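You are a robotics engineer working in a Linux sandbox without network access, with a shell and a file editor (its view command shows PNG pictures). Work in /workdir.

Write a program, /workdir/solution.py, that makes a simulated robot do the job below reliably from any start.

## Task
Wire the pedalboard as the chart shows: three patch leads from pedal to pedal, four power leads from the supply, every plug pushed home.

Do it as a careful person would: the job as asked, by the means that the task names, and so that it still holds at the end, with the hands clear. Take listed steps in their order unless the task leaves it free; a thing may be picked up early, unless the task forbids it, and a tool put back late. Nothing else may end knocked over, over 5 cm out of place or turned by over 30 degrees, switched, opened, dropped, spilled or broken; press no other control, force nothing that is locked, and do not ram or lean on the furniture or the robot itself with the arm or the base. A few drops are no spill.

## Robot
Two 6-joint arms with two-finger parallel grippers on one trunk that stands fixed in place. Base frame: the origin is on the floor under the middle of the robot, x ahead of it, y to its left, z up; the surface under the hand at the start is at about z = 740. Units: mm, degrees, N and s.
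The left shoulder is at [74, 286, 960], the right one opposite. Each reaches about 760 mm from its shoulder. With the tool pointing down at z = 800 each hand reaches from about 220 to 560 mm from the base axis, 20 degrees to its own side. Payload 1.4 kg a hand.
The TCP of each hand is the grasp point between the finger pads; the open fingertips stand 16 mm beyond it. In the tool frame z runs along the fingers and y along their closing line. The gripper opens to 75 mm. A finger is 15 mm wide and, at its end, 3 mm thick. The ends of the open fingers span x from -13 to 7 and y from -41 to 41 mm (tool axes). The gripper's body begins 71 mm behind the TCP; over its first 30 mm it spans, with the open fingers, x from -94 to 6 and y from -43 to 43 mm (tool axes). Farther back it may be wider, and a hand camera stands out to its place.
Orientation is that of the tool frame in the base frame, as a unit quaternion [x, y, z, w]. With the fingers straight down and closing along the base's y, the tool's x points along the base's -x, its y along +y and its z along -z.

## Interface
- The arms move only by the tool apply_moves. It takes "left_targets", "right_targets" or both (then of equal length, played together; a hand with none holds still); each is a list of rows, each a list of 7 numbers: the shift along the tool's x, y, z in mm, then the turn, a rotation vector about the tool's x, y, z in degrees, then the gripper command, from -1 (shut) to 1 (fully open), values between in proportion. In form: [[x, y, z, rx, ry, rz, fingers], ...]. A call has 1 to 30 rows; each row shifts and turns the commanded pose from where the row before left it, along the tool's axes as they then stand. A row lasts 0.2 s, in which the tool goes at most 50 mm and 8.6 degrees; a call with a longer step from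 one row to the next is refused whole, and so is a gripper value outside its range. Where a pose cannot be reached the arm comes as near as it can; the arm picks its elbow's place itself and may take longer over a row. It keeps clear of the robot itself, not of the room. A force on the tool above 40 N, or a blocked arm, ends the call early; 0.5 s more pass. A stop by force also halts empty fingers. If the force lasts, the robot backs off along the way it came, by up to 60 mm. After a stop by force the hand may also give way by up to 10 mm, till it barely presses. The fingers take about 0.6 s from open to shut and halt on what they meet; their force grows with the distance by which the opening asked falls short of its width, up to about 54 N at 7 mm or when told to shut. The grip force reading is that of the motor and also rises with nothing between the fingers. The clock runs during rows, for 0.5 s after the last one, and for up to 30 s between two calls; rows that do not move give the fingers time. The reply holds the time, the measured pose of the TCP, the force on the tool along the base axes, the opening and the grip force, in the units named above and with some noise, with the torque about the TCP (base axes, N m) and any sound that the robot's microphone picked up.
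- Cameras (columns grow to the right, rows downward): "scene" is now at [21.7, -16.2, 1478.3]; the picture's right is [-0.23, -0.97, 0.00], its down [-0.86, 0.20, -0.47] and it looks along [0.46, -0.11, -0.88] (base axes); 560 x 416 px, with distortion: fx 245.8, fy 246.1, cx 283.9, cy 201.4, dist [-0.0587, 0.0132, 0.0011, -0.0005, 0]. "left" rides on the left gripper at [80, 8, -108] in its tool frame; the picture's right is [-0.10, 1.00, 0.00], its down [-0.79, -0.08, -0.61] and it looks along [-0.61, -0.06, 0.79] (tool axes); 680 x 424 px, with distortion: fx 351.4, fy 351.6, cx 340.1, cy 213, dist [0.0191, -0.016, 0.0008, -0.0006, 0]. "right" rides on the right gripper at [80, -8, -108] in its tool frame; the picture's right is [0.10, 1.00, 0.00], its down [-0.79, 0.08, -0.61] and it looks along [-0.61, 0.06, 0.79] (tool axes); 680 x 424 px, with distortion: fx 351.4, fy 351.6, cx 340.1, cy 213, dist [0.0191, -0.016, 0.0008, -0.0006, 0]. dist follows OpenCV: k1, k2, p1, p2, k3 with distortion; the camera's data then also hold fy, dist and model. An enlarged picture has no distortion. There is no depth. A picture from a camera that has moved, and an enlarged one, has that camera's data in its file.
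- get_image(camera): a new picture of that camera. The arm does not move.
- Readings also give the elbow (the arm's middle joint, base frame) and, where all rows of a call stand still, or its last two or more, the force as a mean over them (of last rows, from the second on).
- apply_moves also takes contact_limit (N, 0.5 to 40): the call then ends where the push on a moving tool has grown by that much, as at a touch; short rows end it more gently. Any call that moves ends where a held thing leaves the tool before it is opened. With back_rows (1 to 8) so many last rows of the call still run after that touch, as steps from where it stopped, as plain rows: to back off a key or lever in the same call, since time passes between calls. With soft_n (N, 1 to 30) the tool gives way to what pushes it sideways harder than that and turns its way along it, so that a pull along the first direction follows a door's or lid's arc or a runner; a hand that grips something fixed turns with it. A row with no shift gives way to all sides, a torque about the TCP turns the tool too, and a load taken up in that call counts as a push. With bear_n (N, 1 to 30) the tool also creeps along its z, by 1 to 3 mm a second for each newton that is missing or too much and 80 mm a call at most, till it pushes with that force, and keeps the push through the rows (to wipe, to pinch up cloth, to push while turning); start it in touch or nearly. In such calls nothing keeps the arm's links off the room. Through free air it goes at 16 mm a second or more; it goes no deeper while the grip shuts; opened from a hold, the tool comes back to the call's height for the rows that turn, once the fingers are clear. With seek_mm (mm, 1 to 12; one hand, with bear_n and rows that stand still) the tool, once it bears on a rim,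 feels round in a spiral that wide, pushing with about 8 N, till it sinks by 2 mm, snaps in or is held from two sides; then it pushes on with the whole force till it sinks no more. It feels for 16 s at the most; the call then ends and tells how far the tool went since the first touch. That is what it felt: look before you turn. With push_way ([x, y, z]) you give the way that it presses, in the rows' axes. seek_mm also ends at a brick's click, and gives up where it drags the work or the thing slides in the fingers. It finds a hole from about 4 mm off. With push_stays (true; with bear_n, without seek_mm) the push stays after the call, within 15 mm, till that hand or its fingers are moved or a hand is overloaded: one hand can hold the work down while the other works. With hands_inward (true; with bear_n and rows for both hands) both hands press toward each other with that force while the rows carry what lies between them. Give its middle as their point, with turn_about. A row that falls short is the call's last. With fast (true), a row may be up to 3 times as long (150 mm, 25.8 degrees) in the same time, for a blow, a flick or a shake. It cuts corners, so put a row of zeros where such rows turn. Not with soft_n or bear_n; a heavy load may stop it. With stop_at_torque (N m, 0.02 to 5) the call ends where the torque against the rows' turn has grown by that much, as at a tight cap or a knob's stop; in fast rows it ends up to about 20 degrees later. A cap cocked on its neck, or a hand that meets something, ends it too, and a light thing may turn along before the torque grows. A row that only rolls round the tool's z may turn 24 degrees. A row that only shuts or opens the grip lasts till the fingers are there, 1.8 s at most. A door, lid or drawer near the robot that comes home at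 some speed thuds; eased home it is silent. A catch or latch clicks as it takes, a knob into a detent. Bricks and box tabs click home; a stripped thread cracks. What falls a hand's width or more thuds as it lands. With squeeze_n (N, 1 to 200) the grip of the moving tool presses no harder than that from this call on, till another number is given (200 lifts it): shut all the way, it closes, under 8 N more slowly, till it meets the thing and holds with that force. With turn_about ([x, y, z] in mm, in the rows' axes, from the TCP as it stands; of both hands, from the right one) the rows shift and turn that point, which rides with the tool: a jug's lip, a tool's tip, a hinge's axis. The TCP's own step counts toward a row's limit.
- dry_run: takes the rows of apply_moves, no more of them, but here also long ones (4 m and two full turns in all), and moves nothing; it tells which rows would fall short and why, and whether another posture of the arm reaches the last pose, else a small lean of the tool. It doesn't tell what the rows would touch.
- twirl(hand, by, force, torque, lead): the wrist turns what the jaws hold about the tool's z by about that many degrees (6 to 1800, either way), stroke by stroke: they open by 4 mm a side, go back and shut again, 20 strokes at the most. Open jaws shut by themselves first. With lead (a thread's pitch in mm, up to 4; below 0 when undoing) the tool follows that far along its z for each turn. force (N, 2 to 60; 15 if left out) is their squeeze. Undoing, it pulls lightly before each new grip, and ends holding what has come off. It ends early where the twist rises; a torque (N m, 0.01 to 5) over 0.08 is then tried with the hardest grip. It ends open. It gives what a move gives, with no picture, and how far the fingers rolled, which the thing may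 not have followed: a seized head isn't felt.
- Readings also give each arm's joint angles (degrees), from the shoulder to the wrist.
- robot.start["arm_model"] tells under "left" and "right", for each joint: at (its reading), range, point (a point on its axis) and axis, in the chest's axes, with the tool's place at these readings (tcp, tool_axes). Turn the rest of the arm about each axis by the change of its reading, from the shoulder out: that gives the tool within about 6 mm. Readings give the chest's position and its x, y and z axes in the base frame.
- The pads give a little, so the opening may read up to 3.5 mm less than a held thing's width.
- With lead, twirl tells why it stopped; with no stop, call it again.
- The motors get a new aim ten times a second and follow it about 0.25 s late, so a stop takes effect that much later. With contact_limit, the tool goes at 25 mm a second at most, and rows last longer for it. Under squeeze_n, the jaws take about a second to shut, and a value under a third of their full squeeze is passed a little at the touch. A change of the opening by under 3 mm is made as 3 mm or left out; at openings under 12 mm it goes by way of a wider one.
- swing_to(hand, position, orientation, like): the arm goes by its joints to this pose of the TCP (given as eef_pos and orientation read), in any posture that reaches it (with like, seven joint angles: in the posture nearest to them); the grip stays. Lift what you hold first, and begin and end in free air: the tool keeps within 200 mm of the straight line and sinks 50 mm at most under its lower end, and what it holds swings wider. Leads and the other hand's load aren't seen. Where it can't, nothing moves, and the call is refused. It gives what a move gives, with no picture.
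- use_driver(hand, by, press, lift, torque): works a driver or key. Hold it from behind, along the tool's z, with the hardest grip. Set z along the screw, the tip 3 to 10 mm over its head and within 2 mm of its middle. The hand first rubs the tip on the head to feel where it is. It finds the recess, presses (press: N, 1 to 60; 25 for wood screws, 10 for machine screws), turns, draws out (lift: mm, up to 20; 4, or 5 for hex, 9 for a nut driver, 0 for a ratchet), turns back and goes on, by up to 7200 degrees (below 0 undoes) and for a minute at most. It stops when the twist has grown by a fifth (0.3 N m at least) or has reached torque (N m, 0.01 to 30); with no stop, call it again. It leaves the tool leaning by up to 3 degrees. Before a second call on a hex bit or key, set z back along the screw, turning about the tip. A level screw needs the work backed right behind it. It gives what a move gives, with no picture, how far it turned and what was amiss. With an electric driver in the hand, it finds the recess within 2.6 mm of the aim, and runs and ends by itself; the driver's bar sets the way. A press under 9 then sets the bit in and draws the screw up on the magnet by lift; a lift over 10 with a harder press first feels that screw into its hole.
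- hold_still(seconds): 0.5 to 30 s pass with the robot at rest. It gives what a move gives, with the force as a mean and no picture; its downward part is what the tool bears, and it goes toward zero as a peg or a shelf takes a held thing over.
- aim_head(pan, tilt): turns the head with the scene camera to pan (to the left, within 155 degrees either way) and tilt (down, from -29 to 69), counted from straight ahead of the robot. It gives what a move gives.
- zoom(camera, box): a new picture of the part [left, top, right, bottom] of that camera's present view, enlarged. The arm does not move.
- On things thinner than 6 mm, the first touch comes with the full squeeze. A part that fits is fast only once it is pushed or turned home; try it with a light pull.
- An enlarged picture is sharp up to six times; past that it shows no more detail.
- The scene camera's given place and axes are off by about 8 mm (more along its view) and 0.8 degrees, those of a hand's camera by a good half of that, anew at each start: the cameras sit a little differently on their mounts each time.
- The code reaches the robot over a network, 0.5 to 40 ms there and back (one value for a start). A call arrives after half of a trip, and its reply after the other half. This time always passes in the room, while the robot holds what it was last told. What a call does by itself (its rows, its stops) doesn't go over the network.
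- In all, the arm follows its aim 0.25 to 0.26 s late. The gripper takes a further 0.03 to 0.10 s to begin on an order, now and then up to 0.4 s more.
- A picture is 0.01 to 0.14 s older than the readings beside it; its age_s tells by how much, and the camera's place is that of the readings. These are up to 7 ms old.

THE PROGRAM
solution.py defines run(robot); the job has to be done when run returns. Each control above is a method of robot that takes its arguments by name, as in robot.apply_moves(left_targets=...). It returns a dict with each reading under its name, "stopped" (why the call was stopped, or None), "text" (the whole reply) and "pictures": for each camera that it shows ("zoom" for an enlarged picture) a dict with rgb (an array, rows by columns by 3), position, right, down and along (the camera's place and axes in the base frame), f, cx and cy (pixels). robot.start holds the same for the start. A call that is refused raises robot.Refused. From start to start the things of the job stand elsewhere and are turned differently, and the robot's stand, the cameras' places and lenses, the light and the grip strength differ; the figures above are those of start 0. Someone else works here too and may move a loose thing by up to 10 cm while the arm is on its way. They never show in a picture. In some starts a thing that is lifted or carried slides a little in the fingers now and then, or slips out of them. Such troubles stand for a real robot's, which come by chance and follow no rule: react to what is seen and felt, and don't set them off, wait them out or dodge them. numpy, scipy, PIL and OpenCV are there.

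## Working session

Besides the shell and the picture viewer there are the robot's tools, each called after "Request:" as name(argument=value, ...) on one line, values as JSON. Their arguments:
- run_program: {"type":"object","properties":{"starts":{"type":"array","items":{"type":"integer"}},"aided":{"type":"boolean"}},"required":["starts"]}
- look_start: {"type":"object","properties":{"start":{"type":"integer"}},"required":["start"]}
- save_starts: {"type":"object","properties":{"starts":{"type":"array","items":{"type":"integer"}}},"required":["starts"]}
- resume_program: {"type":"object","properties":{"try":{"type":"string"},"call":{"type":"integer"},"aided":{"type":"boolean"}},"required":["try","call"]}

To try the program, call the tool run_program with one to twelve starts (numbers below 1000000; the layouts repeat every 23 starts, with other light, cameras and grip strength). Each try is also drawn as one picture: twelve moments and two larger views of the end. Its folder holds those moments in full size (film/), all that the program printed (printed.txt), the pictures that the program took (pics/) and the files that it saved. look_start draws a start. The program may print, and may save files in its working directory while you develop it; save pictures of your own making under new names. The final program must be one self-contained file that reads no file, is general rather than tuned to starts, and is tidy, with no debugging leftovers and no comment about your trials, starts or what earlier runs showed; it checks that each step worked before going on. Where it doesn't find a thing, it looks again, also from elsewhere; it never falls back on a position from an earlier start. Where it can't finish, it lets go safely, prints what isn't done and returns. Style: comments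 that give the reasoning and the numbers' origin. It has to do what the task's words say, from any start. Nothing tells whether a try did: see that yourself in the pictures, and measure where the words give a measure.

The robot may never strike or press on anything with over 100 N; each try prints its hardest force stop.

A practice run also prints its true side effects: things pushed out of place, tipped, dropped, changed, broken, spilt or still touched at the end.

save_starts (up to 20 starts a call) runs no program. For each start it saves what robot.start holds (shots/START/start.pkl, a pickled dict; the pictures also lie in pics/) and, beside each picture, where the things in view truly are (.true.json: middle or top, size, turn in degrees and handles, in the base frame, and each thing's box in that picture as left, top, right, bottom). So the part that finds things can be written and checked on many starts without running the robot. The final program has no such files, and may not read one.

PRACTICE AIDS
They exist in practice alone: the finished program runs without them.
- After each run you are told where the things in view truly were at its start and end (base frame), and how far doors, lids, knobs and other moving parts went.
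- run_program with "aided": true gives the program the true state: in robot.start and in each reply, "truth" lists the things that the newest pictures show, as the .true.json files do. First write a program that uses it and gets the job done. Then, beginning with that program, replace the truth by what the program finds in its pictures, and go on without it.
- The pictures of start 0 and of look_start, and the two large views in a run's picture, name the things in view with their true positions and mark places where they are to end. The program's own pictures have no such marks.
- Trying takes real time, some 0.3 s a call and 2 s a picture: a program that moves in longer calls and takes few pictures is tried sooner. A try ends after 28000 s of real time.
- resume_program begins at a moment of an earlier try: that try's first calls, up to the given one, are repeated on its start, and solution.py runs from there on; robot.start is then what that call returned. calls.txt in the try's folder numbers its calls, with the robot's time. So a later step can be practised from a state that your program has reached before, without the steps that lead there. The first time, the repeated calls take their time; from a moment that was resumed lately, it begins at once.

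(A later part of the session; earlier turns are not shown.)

```bash
cd /workdir/dev; cat p2.py
```

```text
# ---------------------------------------------------------------------------------------------
# An arm: where it truly is, and how to bring it somewhere.

class Arm:
    JOINTS = [0, 1, 3, 4, 5, 6]       # of the seven readings; the third joint is fixed
    # The joints give way like springs; these figures come from the readings under known loads.
    STIFFNESS = np.array([80, 80, 80, 10, 10, 10]) * RAD    # N m per degree, from aim to reading
    FLEX = np.array([0, 0, 0, .3, .7, 0])                   # degrees per N m that no reading shows
    FRICTION = np.array([.12, .25, .25, .3, .22, .15])      # degrees by which a joint stops short, at least
    PLAY = np.array([.12, .02, .01, .01, .04, .03])         # backlash, degrees either way
    # What differs from start to start, with its spread: the six joints' zeros, the camera's shift
    # and turn on its mount, the arm's shift and turn against the board, and the wrist's two flexes.
    SPREAD = np.r_[1, .8, .8, 2.5, 2.5, 3, [4.5] * 3, [.4] * 3, [12] * 3, .3, .4, 1.5, .15, .4]
    # The robot keeps these points of the hand (body, camera, fingers) ahead of or over the upper
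    # front edge of the plate that its arms stand on. Both are fitted to what dry_run refuses.
    BULK = np.r_[corners((-78, 6), (-40, 40), (-55, -90, -120)), corners((74,), (3, 13), (-101, -124)),
                 corners((-37, 6), (-33, 33), (-30,)), corners((0,), (-16, 16), (16,))]
    PLATE = np.array([184, 0, 870])

    def __init__(self, robot, board, name):
        self.robot, self.board, self.name = robot, board, name
        self.side = 1 if name == 'left' else -1
        model, chest = robot.start['arm_model'][name], np.array(robot.start['chest position'])
        self.zero, self.limits, points, axes = (np.array(model[key])[self.JOINTS] for key in ('at', 'range', 'point', 'axis'))
        self.points, self.axes = points + chest, axes / norm(axes)[:, None]
        self.tcp, self.tool = model['tcp'] + chest, rotm(rotv(np.array(model['tool_axes']).T))
        self.errors, self.doubt = np.zeros(20), np.diag(self.SPREAD ** 2)
        self.errors[18:] = .3, .9
        self.q, self.play = self.zero, np.zeros(6)
        self.read(robot.start)
        self.commanded, self.aim, self.width = self.reading, self.q, 75.
        self.other, self.snaps = None, 0

    def read(self, reply):
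        self.reply = reply
        self.reading = (np.array(reply[self.name + '_eef_pos'], float),
                        Rotation.from_quat(reply[self.name + '_orientation']).as_matrix())
        q = np.array(reply[self.name + '_joint angles'])[self.JOINTS]
        p, _, points, axes = self.chain(q)      # the joints read to 0.1 degrees only; the TCP's reading is finer
        slopes = np.cross(axes, p - points) * RAD
        q = q + slopes @ np.linalg.solve(slopes.T @ slopes + 5 * np.eye(3), self.reading[0] - p)
        self.q, self.play = q, np.clip(self.play - (q - self.q), -self.PLAY, self.PLAY)
        self.opening = reply[self.name + '_gripper_width']

    def chain(self, q):
        """As the robot reckons it, in the base frame: TCP, tool axes, the joints' points and axes."""
        turns = rotm(self.axes * ((q - self.zero) * RAD)[..., None])
        R, shift, points, axes = np.broadcast_to(np.eye(3), q.shape[:-1] + (3, 3)), 0, [], []
        for i in range(6):
            points.append(R @ self.points[i] + shift)
            axes.append(R @ self.axes[i])
            R = R @ turns[..., i, :, :]
            shift = points[-1] - R @ self.points[i]
        return R @ self.tcp + shift, R @ self.tool, np.stack(points, -2), np.stack(axes, -2)

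    def load(self, q):
        """The torque (N m) of the hand's 1.3 kg on the fourth and fifth joints."""
        _, R, points, axes = self.chain(q)
        centre = (.35 * points[..., 4, :] + .95 * points[..., 5, :] + 30 * R[..., 2]) / 1.3
        return (np.cross(centre[..., None, :] - points[..., 3:5, :], -1.3 * 9.81e-3 * EZ) * axes[..., 3:5, :]).sum(-1)

    def model(self, q):
        """The same as `chain`, but as it truly is, and in the board's frame."""
        true = q + self.errors[:6]
        true[..., 3:5] += self.load(q) * self.errors[18:]
        p, R, points, axes = self.chain(true)
        turn = self.board.turn.T @ rotm(self.errors[15:18] * RAD) @ self.board.axes.T
        shift = (self.errors[12:15] - self.board.shift) @ self.board.turn - turn @ self.board.origin
        return p @ turn.T + shift, turn @ R, points @ turn.T + shift, axes @ turn.T

    def pose(self, pushing=False):
        """Where the tool is."""
        flex = self.FLEX * self.STIFFNESS * (self.aim - self.q) if pushing else 0
        return self.model(self.q + self.play - flex)[:2]

    def solve(self, p, R, q=None):
        """Joint angles for tool poses, and their margins (-99: out of reach)."""
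        p = np.broadcast_to(p, np.broadcast_shapes(np.shape(p), R.shape[:-1]))
        if q is None:
            azimuth = bearing(p - self.model(self.q)[2][0])
            q = np.stack(np.broadcast_arrays(-self.side * azimuth, 30, 100, 40, 90,
                                             self.side * wrap(heading_of(R) - azimuth)), -1)
        q = np.array(np.broadcast_to(q, p.shape[:-1] + (6,)), float)
        for _ in range(16):
            at, Q, points, axes = self.model(q)
            error = np.concatenate([p - at, 200 * rotv(R @ back(Q))], -1)    # a turn counts at 200 mm
            if norm(error).max() < .03:
                break
            slopes = np.concatenate([np.cross(axes, at[..., None, :] - points), 200 * axes], -1)
            step = np.linalg.solve(slopes @ back(slopes) + 25 * np.eye(6), slopes @ error[..., None])[..., 0] / RAD
            q += step / np.maximum(np.abs(step).max(-1, keepdims=True) / 20, 1)
            q[..., 2] = np.maximum(q[..., 2], 5)      # the elbow stays bent the one way
        return q, np.where(norm(error) < .5, self.margin(q), -99)

    def margin(self, q):
        """Degrees left to the nearest joint's end; or, if fewer, half the mm left to the robot's plate."""
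        p, R = self.chain(q)[:2]
        room = (p[..., None, :] + self.BULK * [1, self.side, 1] @ back(R) - self.PLATE)[..., ::2].max(-1).min(-1)
        return np.minimum(np.minimum(q - self.limits[:, 0], self.limits[:, 1] - q).min(-1), room / 2)

    # Seeing. Each picture of the board corrects the errors, as in a Kalman filter.

    def picture(self, box=None):
        """A picture whose camera pose is the one given with it, in the tool's frame."""
        view = View(self.robot.zoom(camera=self.name, box=box) if box else self.robot.get_image(camera=self.name))
        R = self.chain(self.q)[1]
        return view.at((view.p - self.reading[0]) @ R, R.T @ view.R)

    def in_tool(self, picture, errors=None):
        errors = self.errors if errors is None else errors
        turn = rotm(errors[9:12] * RAD)
        return picture.at(turn @ picture.p + errors[6:9], turn @ picture.R)

    def in_room(self, picture):
        (p, R), view = self.pose(), self.in_tool(picture)
        return view.at(p + R @ view.p, R @ view.R)

    def zoom(self, X):
        """An enlarged picture round points of the tool's frame."""
        return self.picture(self.in_tool(self.wide).box(X))

    def slopes(self, view):
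        """How each of the errors shifts and turns the camera."""
        def turning(axes, pivots):
            return np.hstack([np.cross(axes, view.p - pivots), axes]) * RAD

        def shifting(axes):
            return np.hstack([axes, 0 * axes])

        p, R, points, axes = self.model(self.q)
        joints, first = turning(axes, points), self.board.turn
        return np.vstack([joints, shifting(R.T), turning(R.T, p), shifting(first),
                          turning(first, (self.errors[12:15] - self.board.shift) @ first),
                          joints[3:5] * self.load(self.q)[:, None]]).T

    def learn(self, misfit, noise):
        """One update of the filter. `misfit` gives measured minus expected, and the latter's slopes."""
        before = self.errors
        for _ in range(4):
            error, slopes = misfit()
            gain = self.doubt @ slopes.T @ np.linalg.inv(slopes @ self.doubt @ slopes.T + noise)
            self.errors = before + gain @ (error + slopes @ (self.errors - before))
        self.doubt = self.doubt - gain @ slopes @ self.doubt

    def look(self):
        """A whole picture, placed by the model; and placed by the board's marks (None if too few show)."""
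        self.wide = self.picture()
        view = self.in_room(self.wide)
        noise = np.diag(np.repeat([.35, .1 * RAD], 3) ** 2)       # what the model leaves unexplained
        doubt = np.diag(self.slopes(view) @ self.doubt @ self.slopes(view).T + noise)
        spread, turn = np.sqrt(doubt[:3].sum()), np.sqrt(doubt[3:].sum()) / RAD
        seen, marks, info = resect(view, spread, turn, (32, 10, 3) if turn > 1 else (8, 3))
        if marks < (10 if turn > 1 else 5):
            dbg.log('  no marks', self.name, marks)  #DBG
            return view, None

        def misfit():
            now = self.in_room(self.wide)
            return np.r_[seen.p - now.p, rotv(seen.R @ now.R.T)], self.slopes(now)

        noise = noise + np.linalg.inv(info + np.diag([.01] * 3 + [100] * 3))
        error, slopes = misfit()
        e0 = error  #DBG
        chi = error @ np.linalg.solve(slopes @ self.doubt @ slopes.T + noise, error)  #DBG
        if error @ np.linalg.solve(slopes @ self.doubt @ slopes.T + noise, error) < 100:    # else the board has moved
            self.learn(misfit, noise)
        dbg.log('  look', self.name, marks, e0[:3], e0[3:] / RAD, 'res', misfit()[0][:3], round(chi))  #DBG
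        return self.in_room(self.wide), seen

    def learn_fingertips(self, pictures):
        """The board shows where the camera is, the wide open fingers how it sits on the hand."""
        right = np.array([(-27, 37.5, -10), (-7, 37.5, 16), (5, 37.5, 16), (5, 40.3, 16), (4.9, 44.1, -8)])
        fingers = np.array([right, right[::-1] * [1, -1, 1]])

        def middles(errors):
            return self.in_tool(self.wide, errors).project(fingers).mean(1).ravel()

        def misfit():
            shifts = [find_finger(pictures, outline) for outline in self.in_tool(self.wide).project(fingers)]
            moved = np.array([middles(self.errors + .01 * e) for e in np.eye(20)])
            return np.ravel(shifts), (moved - middles(self.errors)).T / .01

        before = self.errors, self.doubt
        e0 = misfit()[0]  #DBG
        self.learn(misfit, .5 ** 2 * np.eye(4))
        dbg.log('  tips', self.name, e0, misfit()[0], before[0][6:12], self.errors[6:12])  #DBG
        if norm(misfit()[0]) < 1.5 and np.abs(self.errors[9:12]).max() < 1.5:
            return True
        self.errors, self.doubt = before      # no place of the camera explains both fingers
        return False

    # Moving. Moves are planned in joint angles, so the arm's aim is known at all times.

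    def legs(self, qs):
        """The shifts and turns, in the tool's axes, from the commanded pose through these postures."""
        p, R = (np.concatenate([[now], then]) for now, then in zip(self.commanded, self.chain(np.array(qs))))
        return np.hstack([apply(back(R[:-1]), np.diff(p, axis=0)), rotv(back(R[:-1]) @ R[1:]) / RAD])

    def send(self, qs, others=None):
        """Takes the arm through these postures; and, in step with it, the other arm through those."""
        moves = {self: qs, self.other: others} if others else {self: qs}
        legs = {arm: arm.legs(moves[arm]) for arm in moves}
        counts = np.max([norm(each.reshape(-1, 2, 3)) / (49, 8.5) for each in legs.values()], (0, 2)).astype(int) + 1   # a row's limits
        rows = {arm: np.array([[*leg[:3] @ rotm(leg[3:] * RAD * i / n) / n, *leg[3:] / n, arm.width / 37.5 - 1]
                               for leg, n in zip(legs[arm], counts) for i in range(n)]) for arm in moves}
        for i in range(0, counts.sum(), 30):
            reply = self.robot.apply_moves(**{arm.name + '_targets': rows[arm][i:i + 30].tolist() for arm in moves})
            dbg.reply(reply)  #DBG
            self.read(reply)
            self.other.read(reply)
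            self.snaps += 'snap' in reply['text']
            if reply['stopped'] or 'out of reach' in reply['text']:
                self.regain()
                self.other.regain()
                raise Miss(reply['stopped'] or f'the {self.name} arm fell short')
        for arm in moves:
            arm.commanded, arm.aim = arm.chain(moves[arm][-1])[:2], moves[arm][-1]

    def regain(self):
        """Sets the commanded pose to where the hand is, after a move that ended elsewhere."""
        here, q = self.reading, self.q
        try:
            self.read(self.robot.swing_to(hand=self.name, position=self.reply[self.name + '_eef_pos'],
                                          orientation=self.reply[self.name + '_orientation'],
                                          like=self.reply[self.name + '_joint angles']))
        except self.robot.Refused as why:
            print(f'{self.name} arm: {why}')
        self.commanded, self.aim = here, q

    def arc(self, q0, q1, step=40):
        """From one posture to another by the joints."""
        (p0, p1), _, _, _ = self.model(np.array([q0, q1]))
        n = int(max(1.15 * norm(p1 - p0) / step, np.abs(q1 - q0).max() / 6)) + 1
        return list(np.linspace(q0, q1, n + 1)[1:])

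    def line(self, q0, p1, R1, step=25):
        """From a posture to a pose in a straight line; where that can't be, in an arch or by the joints."""
        q1, margin = self.solve(p1, R1)
        if margin < -1:
            raise Miss(f'out of the {self.name} arm\'s reach')
        p0, R0 = self.model(q0)[:2]
        turn = wrap(heading_of(R1) - heading_of(R0))
        turn += 360 * np.round((self.turn(q0, q1) - turn) / 360)
        rest = rotv(R0.T @ about(EZ, -turn) @ R1)
        n = int(max(norm(p1 - p0) / step, (abs(turn) + norm(rest) / RAD) / 6)) + 1
        t = np.arange(1, n + 1)[:, None] / n
        for arch in (0, 20, 45):
            qs, margins = self.solve(p0 + t * (p1 - p0) + arch * np.sin(np.pi * t) * EZ,
                                     about(EZ, turn * t[:, 0]) @ R0 @ rotm(rest * t), q0 + t * (q1 - q0))
            if margins.min() >= min(0, self.margin(q0), margin) - .1:
                return list(qs)
        return self.arc(q0, q1, step)

    def turn(self, q0, q1):
        """About how far, and which way round, the hand turns between two postures."""
        return self.side * ((q1 - q0)[..., 5] - (q1 - q0)[..., 0])

    def route(self, *poses, swing=False):
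        qs = self.arc(self.aim, self.solve(*poses[0])[0]) if swing else self.line(self.aim, *poses[0])
        for pose in poses[1:]:
            qs += self.line(qs[-1], *pose)
        return qs

    def lag(self):
        """How far the hand is held back from its aim. Friction and weight explain up to 10 mm."""
        return norm(self.commanded[0] - self.reading[0])

    def go(self, *poses, swing=False):
        """Through these poses in free air; with `swing`, by the joints to the first."""
        qs = self.route(*poses, swing=swing)
        self.send(qs + qs[-1:])
        if self.lag() > 35:
            dbg.log('  short', self.aim - self.q)  #DBG
            self.regain()
            raise Miss(f'the {self.name} arm did not get where it was sent')

    def carry(self, *poses):
        """Like `go`, with a lead in the hand. Should its cable catch, the soft arm would pull with
        about 10 N more for each 50 mm, so it goes in such stretches, and back if it is held."""
        qs = [self.aim] + self.route(*poses)
        legs = self.legs(qs)
        ends = [*np.flatnonzero(np.diff(np.cumsum(norm(legs[:, :3]) + norm(legs[:, 3:])) // 60)) + 1, len(qs) - 1]
        for start, end in zip([0] + ends, ends):
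            self.send(qs[start + 1:end + 1] or qs[-1:])
            dbg.lags.append(round(self.lag()))  #DBG
            if self.lag() > 22:
                dbg.log('  caught', self.pose()[0], self.commanded[0] - self.reading[0], self.reply[self.name + '_force'])  #DBG
                self.send(qs[end::-1])
                raise Miss('its cable has caught on something')
        dbg.log('  lags', dbg.lags); dbg.lags.clear()  #DBG

    def nudge(self, p, R):
        """A short move that makes up for friction and backlash. A joint that goes on the same way
        will lag as it does now; one that turns back will lag on the other side."""
        short = self.solve(p, R, self.q)[0] - self.q - self.play
        way, lag = np.tanh(short / .1), self.aim - self.q
        slack = np.maximum(self.FRICTION - np.sign(short) * lag, 0) + self.PLAY + np.sign(short) * self.play
        aim = np.clip(self.aim + short + way * slack, *(self.limits + [1, -1]).T)
        self.send(self.arc(self.aim, aim, 10) + [aim])

    def settle(self, p, R, within, tries):
        """Brings the tool exactly to a pose close by. Gives what is left of the way."""
        for _ in range(tries):
            at, Q = self.pose()
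            dbg.log('     settle', p - at, rotv(R @ Q.T) / RAD)  #DBG
            if norm(p - at) < within and norm(rotv(R @ Q.T)) < RAD:
                break
            self.nudge(p, R)
        return p - self.pose()[0]

    def give(self, q, point, force):
        """How far the joints give when the tool presses on a point with this force. The wrist is so
        soft that a plain push of 12 N would tip the hand by 20 degrees; to push straight, each
        joint has to be aimed so far beyond its place."""
        points, axes = self.model(q)[2:]
        return np.cross(axes, point - points) @ force / 1000 * (1 / self.STIFFNESS + self.FLEX)

    def grip(self, width):
        self.width = width
        self.send([self.aim] * 3)
```

```bash
cd /workdir/dev; cat p3.py
```

```text
# ---------------------------------------------------------------------------------------------
# Choosing what to do next. Costs are rough marks for risk: 0 is a plain case, 10 a poor one.

NEVER = 1000.
CARRY = 45.         # the TCP's height while it carries: the plug passes 25 mm over those in their sockets
HOVER = 45.         # from this high over a grasp the hand camera sees the whole plug past the fingers
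STAGE = -72.        # the TCP's x where a plug comes down before its socket
# Ways to take a plug, each as (skew, lean, tilt): turned against it (the closing fingers set it
# straight), leaning away from the board or, below 0, from the robot's plate, and more upright,
# which lifts the camera over that plate.
STYLES = np.array([(skew, 0, tilt) for skew in (0, -8, 8, -16, 16) for tilt in (30, 20)]
                  + [(0, lean, tilt) for lean in (-25, -15, 15, 25) for tilt in (30, 20)]
                  + [(0, 0, 0), (0, 0, -20), (0, -20, 0), (0, 0, 45)], float)

Style = namedtuple('Style', 'skew lean tilt lift')            # skew is near 180 to take a plug backwards
Grasp = namedtuple('Grasp', 'arm kind style aside')           # the hand comes down and goes up so far aside
Step = namedtuple('Step', 'cost lead plug grasp socket way')  # to a socket by a way, or laid down at its end


def pads_on(kind, middle, heading):
    return middle + towards(heading) * (kind.body / 2 - kind.grip)


def opening_for(kind, skew):
    """5.5 mm to spare on each side, and more where the pads stand slantwise."""
    return kind.width + 11 + 15 * np.abs(np.sin(skew * RAD))


def grip_pose(kind, middle, heading, skew=0., lean=0., tilt=30., lift=0.):
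    """The tool's pose that takes a plug. The fingers' lowest corner, 16.5 mm under the TCP, goes down
    to 0.7 mm over the plug's underside. Tilted by 30 degrees the pads' middle is 6.5 mm ahead of
    the TCP; at 20 degrees the fingers overhang more and have to stay farther from the pedal."""
    turned = heading + skew
    roll = -lean * np.sign(np.sin(turned * RAD))
    ahead, height = np.interp(tilt, (-20, 20, 30, 45), (0, 8, 6.5, 9)), 17.2 - kind.width / 2 - ramp(tilt, 30, 45) + lift
    dip = (opening_for(kind, skew) / 2 - 2) * np.abs(np.sin(lean * RAD))      # a leaning hand's lower finger
    over = apply(about(EZ, turned) @ about(EX, roll), np.multiply.outer(height, EZ) - np.multiply.outer(ahead, EX))
    return pads_on(kind, middle, heading) + over + np.multiply.outer(dip, EZ), posture(turned, tilt, roll)


def hand_outline(opening):
    """Points on the outside of the fingers, the gripper's body and the camera, in the tool's frame.
    A finger is a blade that grows forward (-x) and thicker from its tip."""
    points = [corners(np.linspace(front, 5.5, 2 + int((5.5 - front) / 12)), (-opening / 2 - thick, opening / 2 + thick), (z,))
              for z, front, thick in ((16, -6, 3), (8, -13, 5), (0, -20, 6.5), (-10, -30, 8), (-20, -41, 12),
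                                      (-30, -51, 16), (-42, -70, 21), (-52, -75, 25))]
    points += [corners((-75, -35, 6), (-43, 0, 43), (-60, -85)), corners((65, 95), (-24, 24), (-103, -130))]
    return np.concatenate(points)


def socket_costs(arm, socket):
    """The cost of putting a plug into this socket, for each of the STYLES that it may be held in.
    A nearly straight elbow can't push well, and a push needs room in the wrist's range. Beyond
    the middle of the board an arm leaves the other one no way to hold the board."""
    kind, costs = TAKES[socket], np.full(len(STYLES), NEVER)
    for tilt in (30., 20.) if kind is PATCH else (30.,):      # a power plug is too short for 20 degrees
        home, R = grip_pose(kind, np.array([-kind.body / 2, SOCKETS[socket], 0]), 0., tilt=tilt)
        q, margin = arm.solve(np.array([(STAGE, SOCKETS[socket], CARRY), home - (kind.pin + 9) * EX, home + 6 * EX]), R)
        if margin.min() > 2:
            costs[STYLES[:, 2] == tilt] = 8 * ramp(q[2, 2], 50, 10) + 2 * ramp(margin.min(), 12, 2)
    return costs + (arm.side * SOCKETS[socket] < 0) * (2.5 if kind is PATCH else 5)


def hits_board(p, R, opening, seated):
    """Whether the hand comes within 3 mm of the board's plate, pedals, knobs or plugs in their sockets."""
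    x, y, z = np.moveaxis(p[..., None, :] + hand_outline(opening) @ back(R), -1, 0)
    hit = (x > -11) & (np.abs(y) < 318) & (z < -15)
    hit |= (np.abs(y) < 296) & (((x > -3) & (z < 25)) | ((x > 24) & (z < 46) & (np.abs(y) > 92)))
    for socket in seated:
        kind = TAKES[socket]
        hit |= (x > -kind.body - kind.relief - 8) & (np.abs(y - SOCKETS[socket]) < 11) & (z < 10)
    return hit.any(-1)


class Planner:
    """Weighs the possible steps on the table as one look shows it."""

    def __init__(self, job, eye, plan, leads):
        self.plan, self.leads = plan, leads
        self.arms, self.seated, self.misses, self.shifted = arms, seated, _, _ = job.arms, job.seated, job.misses, job.shifted
        self.reach = {(arm, socket): socket_costs(arm, socket) for arm in arms for socket in TAKES if socket not in seated}
        # A finished lead is stiff enough to stand out from its sockets as an arch, 40 mm over the
        # table and at most 170 mm far. It is what shows of its colour there besides the loose leads.
        masks = {colour: ramp(mask, .45, .8) for colour, mask in plan.masks.items()}
        arches = np.zeros(plan.rgb.shape[:2], np.float32)
        for colour in {line.colour for line in CHART if set(line[1:]) <= set(seated)}:
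            arch = masks[colour] * (np.abs(plan.places - (-95, 0, 0))[..., :2] < (75, 280)).all(-1)
            for lead in (lead for lead in leads if lead.colour == colour):
                plan.draw(arch, lead.course, 0, 11)
                for plug in lead.plugs:
                    plan.draw(arch, np.array([root(KIND[colour], plug), plug.middle + 8 * towards(plug.heading)]), 0, 19)
            arches = np.maximum(arches, arch)
        overhead = plan.read(cv2.blur(arches, (3, 3)), eye.drop(plan.places * [1, 1, 0], plan.HEIGHT))
        self.room = np.minimum(cv2.distanceTransform(np.uint8(overhead < .5), cv2.DIST_L2, 5), 100)
        self.cables = np.max(list(masks.values()), 0) * (1 - cv2.dilate(arches, np.ones((3, 3))))
        self.bodies = cv2.morphologyEx(self.cables, cv2.MORPH_OPEN, cv2.getStructuringElement(cv2.MORPH_ELLIPSE, (8, 8)))
        for lead in leads:        # bare metal has the table's grey, so the pins are drawn in
            kind = KIND[lead.colour]
            for plug in lead.plugs:
                plan.draw(self.bodies, plug.middle + np.outer([kind.body / 2 + 4, kind.body / 2 + kind.pin - 2], towards(plug.heading)), .6, 5)

    def under_arch(self, middle, heading):
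        """1 if a plug that lies so, or the fingers round it, would hook an arch when lifted; 0 if surely not."""
        X = middle[..., None, :] + np.array([[-14], [0], [14]]) * towards(heading)[..., None, :]
        return ramp(self.plan.read(self.room, X).min(-1), 24, 6)

    def clutter(self, kind, middle, heading):
        """How much of where the two fingers come down is taken by cables, and by plugs."""
        spots = corners(np.linspace(-11, 11, 8) + kind.body / 2 - kind.grip, np.linspace(2.5, 9.5, 4) + kind.width / 2, (0,))
        X = middle[..., None, None, :] + np.array([spots, spots * [1, -1, 1]]) @ back(about(EZ, heading))[..., None, :, :]
        return [self.plan.read(image, X).mean(-1).max(-1) for image in (self.cables, self.bodies)]

    def grasp_costs(self, arm, kind, middle, heading, backwards=False, seated=None):
        """For plugs that lie so, the cost of each of the STYLES, and the arm's posture in it."""
        middle = middle * [1, 1, 0] + (TABLE + kind.width / 2) * EZ
        p, R = grip_pose(kind, middle[:, None], heading[:, None], *(STYLES + [180 * backwards, 0, 0]).T)
        q, margin = arm.solve(p, R)
        margin = np.minimum.reduce([margin] + [arm.solve(p + (z - p[..., 2:]) * EZ, R, q)[1] for z in (10, CARRY)])
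        blocked = (margin < 1.5) | hits_board(p, R, kind.width + 12, self.seated if seated is None else seated)
        cables, bodies = self.clutter(kind, middle, heading)
        cost = ((6 * cables + 25 * bodies + 3 * self.under_arch(pads_on(kind, middle, heading), heading))[:, None]
                + np.abs(STYLES - STYLES[0]) @ [.12, .12, .04] + ramp(margin, 10, 0) + 2 * ramp(q[..., 2], 35, 5))
        return np.where(blocked, NEVER, cost), q

    def grasps(self, kind, plug, sockets=(None,), backwards=False):
        """Each arm's best way to take this plug for each of these sockets: (cost, grasp, socket, posture)."""
        found = []
        # A patch plug is tall enough to be taken above a cable beside it.
        lift = 2.5 if kind is PATCH and self.clutter(kind, plug.middle, plug.heading)[0] > .08 else 0.
        for arm in self.arms:
            (costs,), (q,) = self.grasp_costs(arm, kind, plug.middle[None], np.array([plug.heading]), backwards)
            # Something lies over a plug that shows badly; and what has failed may fail again.
            costs += 15 * max(.95 - plug.score, 0) + sum(4 if who is arm else 2 for who, where in self.misses
                                                         if norm(where - plug.middle) < 12)
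            for socket in sockets:
                total = costs + self.reach.get((arm, socket), 0)
                i = total.argmin()
                if total[i] < NEVER:
                    style = Style(*STYLES[i] + [180 * backwards, 0, 0], lift)
                    cost, aside = self.way_in(arm, kind, plug, style)
                    found.append((total[i] + cost, Grasp(arm, kind, style, aside), socket, q[i]))
        return found

    def way_in(self, arm, kind, plug, style):
        """Where the hand comes down, seen from the plug, and what that costs. To a plug under an
        arch it slides in from the side, and the fingers push the arch out of the way."""
        pads = pads_on(kind, plug.middle, plug.heading)
        if not self.under_arch(pads, plug.heading):
            return 0, np.zeros(3)
        aside = np.multiply.outer(np.arange(0, 61, 10), towards(np.arange(0., 360, 30))).reshape(-1, 3)
        p, R = grip_pose(kind, plug.middle, plug.heading, *style)
        blocked = (arm.solve(p + aside + 7 * EZ, R)[1] < 1) | hits_board(p + aside + 7 * EZ, R, kind.width + 12, self.seated)
        costs = norm(aside) / 25 + 12 * self.under_arch(pads + aside, plug.heading) + NEVER * blocked
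        return costs.min(), aside[costs.argmin()]

    def finishing_costs(self, colour, first, middle, heading):
        """The cost of bringing a lead's last plug, lying so, to its socket. It has to turn in from
        the side of that socket, or the cable would cross itself in a tight loop."""
        second, costs = partner(first), np.full(len(middle), NEVER)
        for arm in self.arms:
            if self.reach[arm, second].min() < NEVER:
                cost = self.grasp_costs(arm, KIND[colour], middle, heading, seated=[*self.seated, first])[0]
                costs = np.minimum(costs, (cost + self.reach[arm, second]).min(1))
        return costs + np.where(onward(first) * wrap(heading) < -20, NEVER, 0)

    @staticmethod
    def dragging(colour, plug, other, socket, style):
        """Ways to a socket for a patch plug, whose lead is too stiff to hang: straight there; or
        along the board, so that the rest trails towards the second socket; or first away from the
        board, which draws the rest into the open. With them, how each leaves the other plug."""
        kind, length, s = KIND[colour], CABLE[colour], onward(socket)
        start, end = np.array([min(plug.middle[0], STAGE), plug.middle[1], CARRY]), np.array([STAGE, SOCKETS[socket], CARRY])
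        ways = np.array([[start, (2 * start + end) / 3, (start + 2 * end) / 3, end]]
                        + [[start, end + s * ahead * EY, end - s * beyond * EY, end]
                           for ahead, beyond in ((0, 70), (110, 0), (110, 60), (190, 70))]
                        + [[start, end - s * beyond * EY - 110 * EX, end - s * beyond * EY, end] for beyond in (0, 90)])
        headings = wrap(plug.heading + style.skew) * np.array([1, .7, .4, 0])
        poses = posture(headings, style.tilt, -style.lean * np.sign(headings[0]) * np.array([1, .5, 0, 0]))
        # The other plug is drawn along as by a string, and at the end the cable's stiffness swings it
        # out. That of the short leads leaves it within 24 degrees of the socket's axis, turned by 38 at most.
        place, heading = np.tile(root(kind, other) * [1, 1, 0], (len(ways), 1)), np.full(len(ways), other.heading)
        anchor = outlet(socket)
        hands = [(hand * [1, 1, 0] - 10 * EX, 70) for i in range(3) for hand in np.linspace(ways[:, i], ways[:, i + 1], 20)]
        hands += [(hand, 36) for hand in np.linspace(hands[-1][0], anchor, 10)]
        for hand, height in hands:
            drawn = np.maximum(norm(place - hand) - .97 * np.sqrt(length ** 2 - height ** 2), 0)
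            way = bearing(place - hand)
            place = place - towards(way) * drawn[:, None]
            heading = heading + wrap(way - heading) * (1 - np.exp(-drawn / 25))
        limp = ramp(length, 150, 300)
        place = anchor + towards(180 + np.clip(wrap(bearing(place - anchor) - 180), -24 - 56 * limp, 24 + 56 * limp)) * norm(place - anchor)[:, None]
        slack = ramp(norm(place - anchor) / length, .85, .55) * limp      # a slack cable lies anyhow
        heading = 180 + np.clip(wrap(heading - 180), -38 - 100 * limp, 38 + 100 * limp)
        return ways, poses, place + towards(heading) * (kind.body / 2 + kind.relief - 2), heading, slack

    @staticmethod
    def hanging(colour, plug, other, socket, style):
        """Ways to a socket for a power plug. Its lead is lifted until it hangs, which draws it out
        from under any arch, and is let down over the arches, the other plug first. That one hangs
        65 mm behind the hand, tips over against the hand's way and stays as far as the cable lets it."""
        kind, length, s = KIND[colour], CABLE[colour], onward(socket)
        x, along, top = corners((-80, -105, -130), length * np.array([.15, .3, .45, .6]), (length + 10,)).T
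        over, end = np.c_[x, SOCKETS[socket] + s * along, top], np.array([STAGE, SOCKETS[socket], CARRY])
        start = np.r_[plug.middle[:2], CARRY + 15]
        ways = np.stack(np.broadcast_arrays(start, np.array([min(start[0], -90), start[1], top[0]]), over, end), 1)
        headings = wrap(plug.heading + style.skew) * np.array([1, .4, 0, 0])
        # So high up the wrist reaches only with the hand more nearly level.
        poses = posture(headings, np.array([style.tilt, 52, 52, style.tilt]), -style.lean * np.sign(headings[0]) * np.array([1, 0, 0, 0]))
        chord = (over - 65 * EX + 12 * s * EY - outlet(socket)) * [1, 1, 0]
        share = np.minimum(norm(chord) / length, .9)
        heading = bearing(chord) - s * 190 * (1 - share)       # the slack bows out, away from the board
        place = outlet(socket) + towards(bearing(chord)) * (share * length)[:, None]
        return ways, poses, place + towards(heading) * (kind.body / 2 + kind.relief - 2), heading, ramp(share, .75, .5)

    def starts(self, lead):
        """Steps that put a first plug of this loose lead in, weighed with the second to follow."""
        steps, travel = [], self.dragging if KIND[lead.colour] is PATCH else self.hanging
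        sockets = [socket for line in CHART if line.colour == lead.colour and not set(line) & set(self.seated) for socket in line[1:]]
        # Leads with no plug beyond the reach of the arches to come should go first.
        hurry = 4 * min(ramp(np.hypot(plug.middle[0] / 170, plug.middle[1] / 290), 1.1, .9) for plug in lead.plugs)
        for plug in lead.plugs:
            other = next((p for p in lead.plugs if p is not plug), plug)
            for cost, grasp, socket, _ in self.grasps(KIND[lead.colour], plug, sockets):
                start = plug._replace(middle=plug.middle + grasp.aside)
                ways, poses, middle, heading, slack = travel(lead.colour, start, other, socket, grasp.style)
                # The other plug may lie 15 degrees off the forecast; at the worst it has to be laid anew.
                then = [self.finishing_costs(lead.colour, socket, middle, heading + off) for off in (-15, 15)]
                total = (cost + 4 - hurry + 10 * (other is plug) + norm(np.diff(ways[..., :2], axis=1)).sum(1) / 150
                         + np.minimum(then, 7).mean(0) + 3 * slack + 5 * self.under_arch(middle, heading)
                         + 10 * self.plan.read(self.plan.off_table, middle) + NEVER * (grasp.arm.solve(ways, poses)[1].min(1) < 1))
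                i = total.argmin()
                steps.append(Step(total[i], lead, plug, grasp, socket, list(zip(ways[i], poses))))
                dbg.forecast[id(steps[-1].way)] = i, ways[i, 2, :2], middle[i, :2], wrap(heading[i])  #DBG
        return steps

    def finishes(self, lead):
        """Steps that put the last plug of this lead in."""
        return [Step(cost, lead, plug, grasp, socket, [(np.array([STAGE, SOCKETS[socket], CARRY]), posture(0., grasp.style.tilt))])
                for plug in lead.plugs if onward(lead.socket) * plug.heading > -20
                for cost, grasp, socket, _ in self.grasps(KIND[lead.colour], plug, [partner(lead.socket)])]

    def shifts(self, lead, plug, seated=None, behind=0.):
        """Steps that only lay this plug where it can be taken better, holding it or, so far behind
        the usual place, its cable. They cost the more, the more of them have been in vain."""
        kind = KIND[lead.colour]
        held = kind._replace(grip=kind.grip + behind)
        if lead.socket:       # on the curve that the cable takes by itself towards the second socket
            s = onward(lead.socket)
            off, share, bend = corners(np.arange(20, 71, 10), (.75, .85, .93), (10, 25, 40)).T
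            heading = s * (180 - off - bend)
            middle = (outlet(lead.socket) + towards(s * (180 - off)) * (share * CABLE[lead.colour])[:, None]
                      + towards(heading) * (kind.body / 2 + kind.relief))
            then = self.finishing_costs(lead.colour, lead.socket, middle, heading)
            # The stiff cable of a short lead pushes a plug back that is laid far to the side.
            then += 4 * ramp(CABLE[lead.colour], 300, 150) * (ramp(off + bend, 60, 100) + ramp(share, .9, .7))
            turn = heading % 360 - plug.heading % 360
        else:
            x, dy, turn = corners(np.arange(-200, -60, 25), np.arange(-90, 91, 30), (-40, 0, 40)).T
            middle, heading = np.c_[x, np.clip(plug.middle[1] + dy, -300, 300), 0 * x], plug.heading + turn
            then = np.min([self.grasp_costs(arm, kind, middle, heading, seated=seated)[0].min(1) for arm in self.arms], 0)
            # A cable is better drawn than pushed, which might shove its other end off the table.
            far = max(lead.course[[0, -1]], key=lambda end: norm(end - plug.middle))[:2]
            then += np.abs(turn) / 40 + np.maximum(norm(plug.middle[:2] - far) - norm(middle[:, :2] - far), 0) / 15
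        middle[:, 2] = TABLE + kind.width / 2
        cables, bodies = (self.plan.read(cv2.blur(image, (21, 21)), middle) for image in (self.cables, self.bodies))
        way = norm((middle - plug.middle)[:, :2])
        then += (10 * cables + 20 * bodies + 30 * self.under_arch(middle, heading) + 20 * self.plan.read(self.plan.off_table, middle)
                 + way / 150 + NEVER * (way + np.abs(turn) < 25) + 2 * self.shifted.count(lead.colour))
        steps = []
        for cost, grasp, _, q0 in self.grasps(held, plug) + self.grasps(held, plug, backwards=True):
            start = np.r_[plug.middle[:2], middle[0, 2]]
            p, R = grip_pose(held, start, plug.heading, *grasp.style)
            p, R = middle + about(EZ, turn) @ (p - start), about(EZ, turn) @ R
            q, margin = grasp.arm.solve(p, R)
            margin = np.minimum(margin, grasp.arm.solve(p + (CARRY - p[:, 2:]) * EZ, R, q)[1])
            blocked = (margin < 2) | (np.abs(grasp.arm.turn(q0, q) - turn) > 90) | hits_board(p, R, kind.width + 12, self.seated)
            total = cost + 5 + then + np.where(blocked, NEVER, 0)
            i = total.argmin()
            steps.append(Step(total[i], lead, plug, grasp, None, [(p[i], R[i])]))
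        return steps

    def tugs(self, lead):
        """Steps that take this lead by its cable, to draw an end that is hidden or out of reach into
        the open. What is beyond the fingers counts as one long, straight plug."""
        kind, steps = KIND[lead.colour], []
        for course in (lead.course,) if lead.socket else (lead.course, lead.course[::-1]):
            plain = (self.plan.read(self.plan.ridges[lead.colour], course) > .4) & (self.plan.read(self.plan.off_table, course) < .4)
            for i in [i for i in range(len(course) - 5, len(course) // 3, -5) if plain[i - 3:i + 4].all()][:5]:
                heading, behind = bearing(course[i + 3] - course[i - 3]), 3 * (len(course) - i) + kind.relief + kind.body - kind.grip
                end = Plug(course[i] + towards(heading) * (behind + kind.grip - kind.body / 2), heading, 1.)
                steps += [step._replace(cost=step.cost + 3 + behind / 30) for step in self.shifts(lead, end, behind=behind)]
        return steps

    def steps(self):
        """All steps that may come next, the best first."""
        def best():
            return min([step.cost for step in steps], default=NEVER)

        patches = [socket for socket, kind in TAKES.items() if kind is PATCH]
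        begun = [lead for lead in self.leads if lead.socket]
        loose = [lead for lead in self.leads if not lead.socket]
        due = [lead for lead in loose if KIND[lead.colour] is (POWER if set(patches) <= set(self.seated) else PATCH)]
        steps = []
        if not self.seated:       # a power lead whose plugs both lie close under the patch sockets must come out first
            for lead in (lead for lead in loose if KIND[lead.colour] is POWER):
                middle, heading, _ = map(np.array, zip(*lead.plugs))
                if min(self.grasp_costs(arm, POWER, middle, heading, seated=patches)[0].min() for arm in self.arms) == NEVER:
                    steps += [step._replace(cost=step.cost - 50) for plug in lead.plugs for step in self.shifts(lead, plug, patches)]
        for lead in begun:
            steps += self.finishes(lead)
            if best() > 5:
                steps += [step for plug in lead.plugs for step in self.shifts(lead, plug)]
            if best() > 15:
                steps += self.tugs(lead)
        if best() > 20:       # two leads half in at once would tangle, so that costs much more
            steps += [step._replace(cost=step.cost + 25 * len(begun)) for lead in due for step in self.starts(lead)]
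        if best() > 20:       # move a plug that is due, or one that crowds it
            wanted = [plug for lead in begun or due for plug in lead.plugs]
            steps += [step._replace(cost=step.cost + 10) for lead in loose for plug in lead.plugs
                      if any(norm(plug.middle - other.middle) < 40 for other in wanted) for step in self.shifts(lead, plug)]
        if best() > 25 and not begun:
            steps += [step._replace(cost=step.cost + 10) for lead in due for step in self.tugs(lead)]
        return sorted((step for step in steps if step.cost < NEVER / 2), key=lambda step: step.cost)


def partner(socket):
    line, = (line for line in CHART if socket in line)
    return line.left if socket == line.right else line.right


def outlet(socket):
    """Where the cable leaves the plug in this socket."""
    return np.array([-TAKES[socket].body - TAKES[socket].relief, SOCKETS[socket], 0])


def onward(socket):
    """1 if this socket's partner is to the left of it, else -1."""
    return np.sign(SOCKETS[partner(socket)] - SOCKETS[socket])
```

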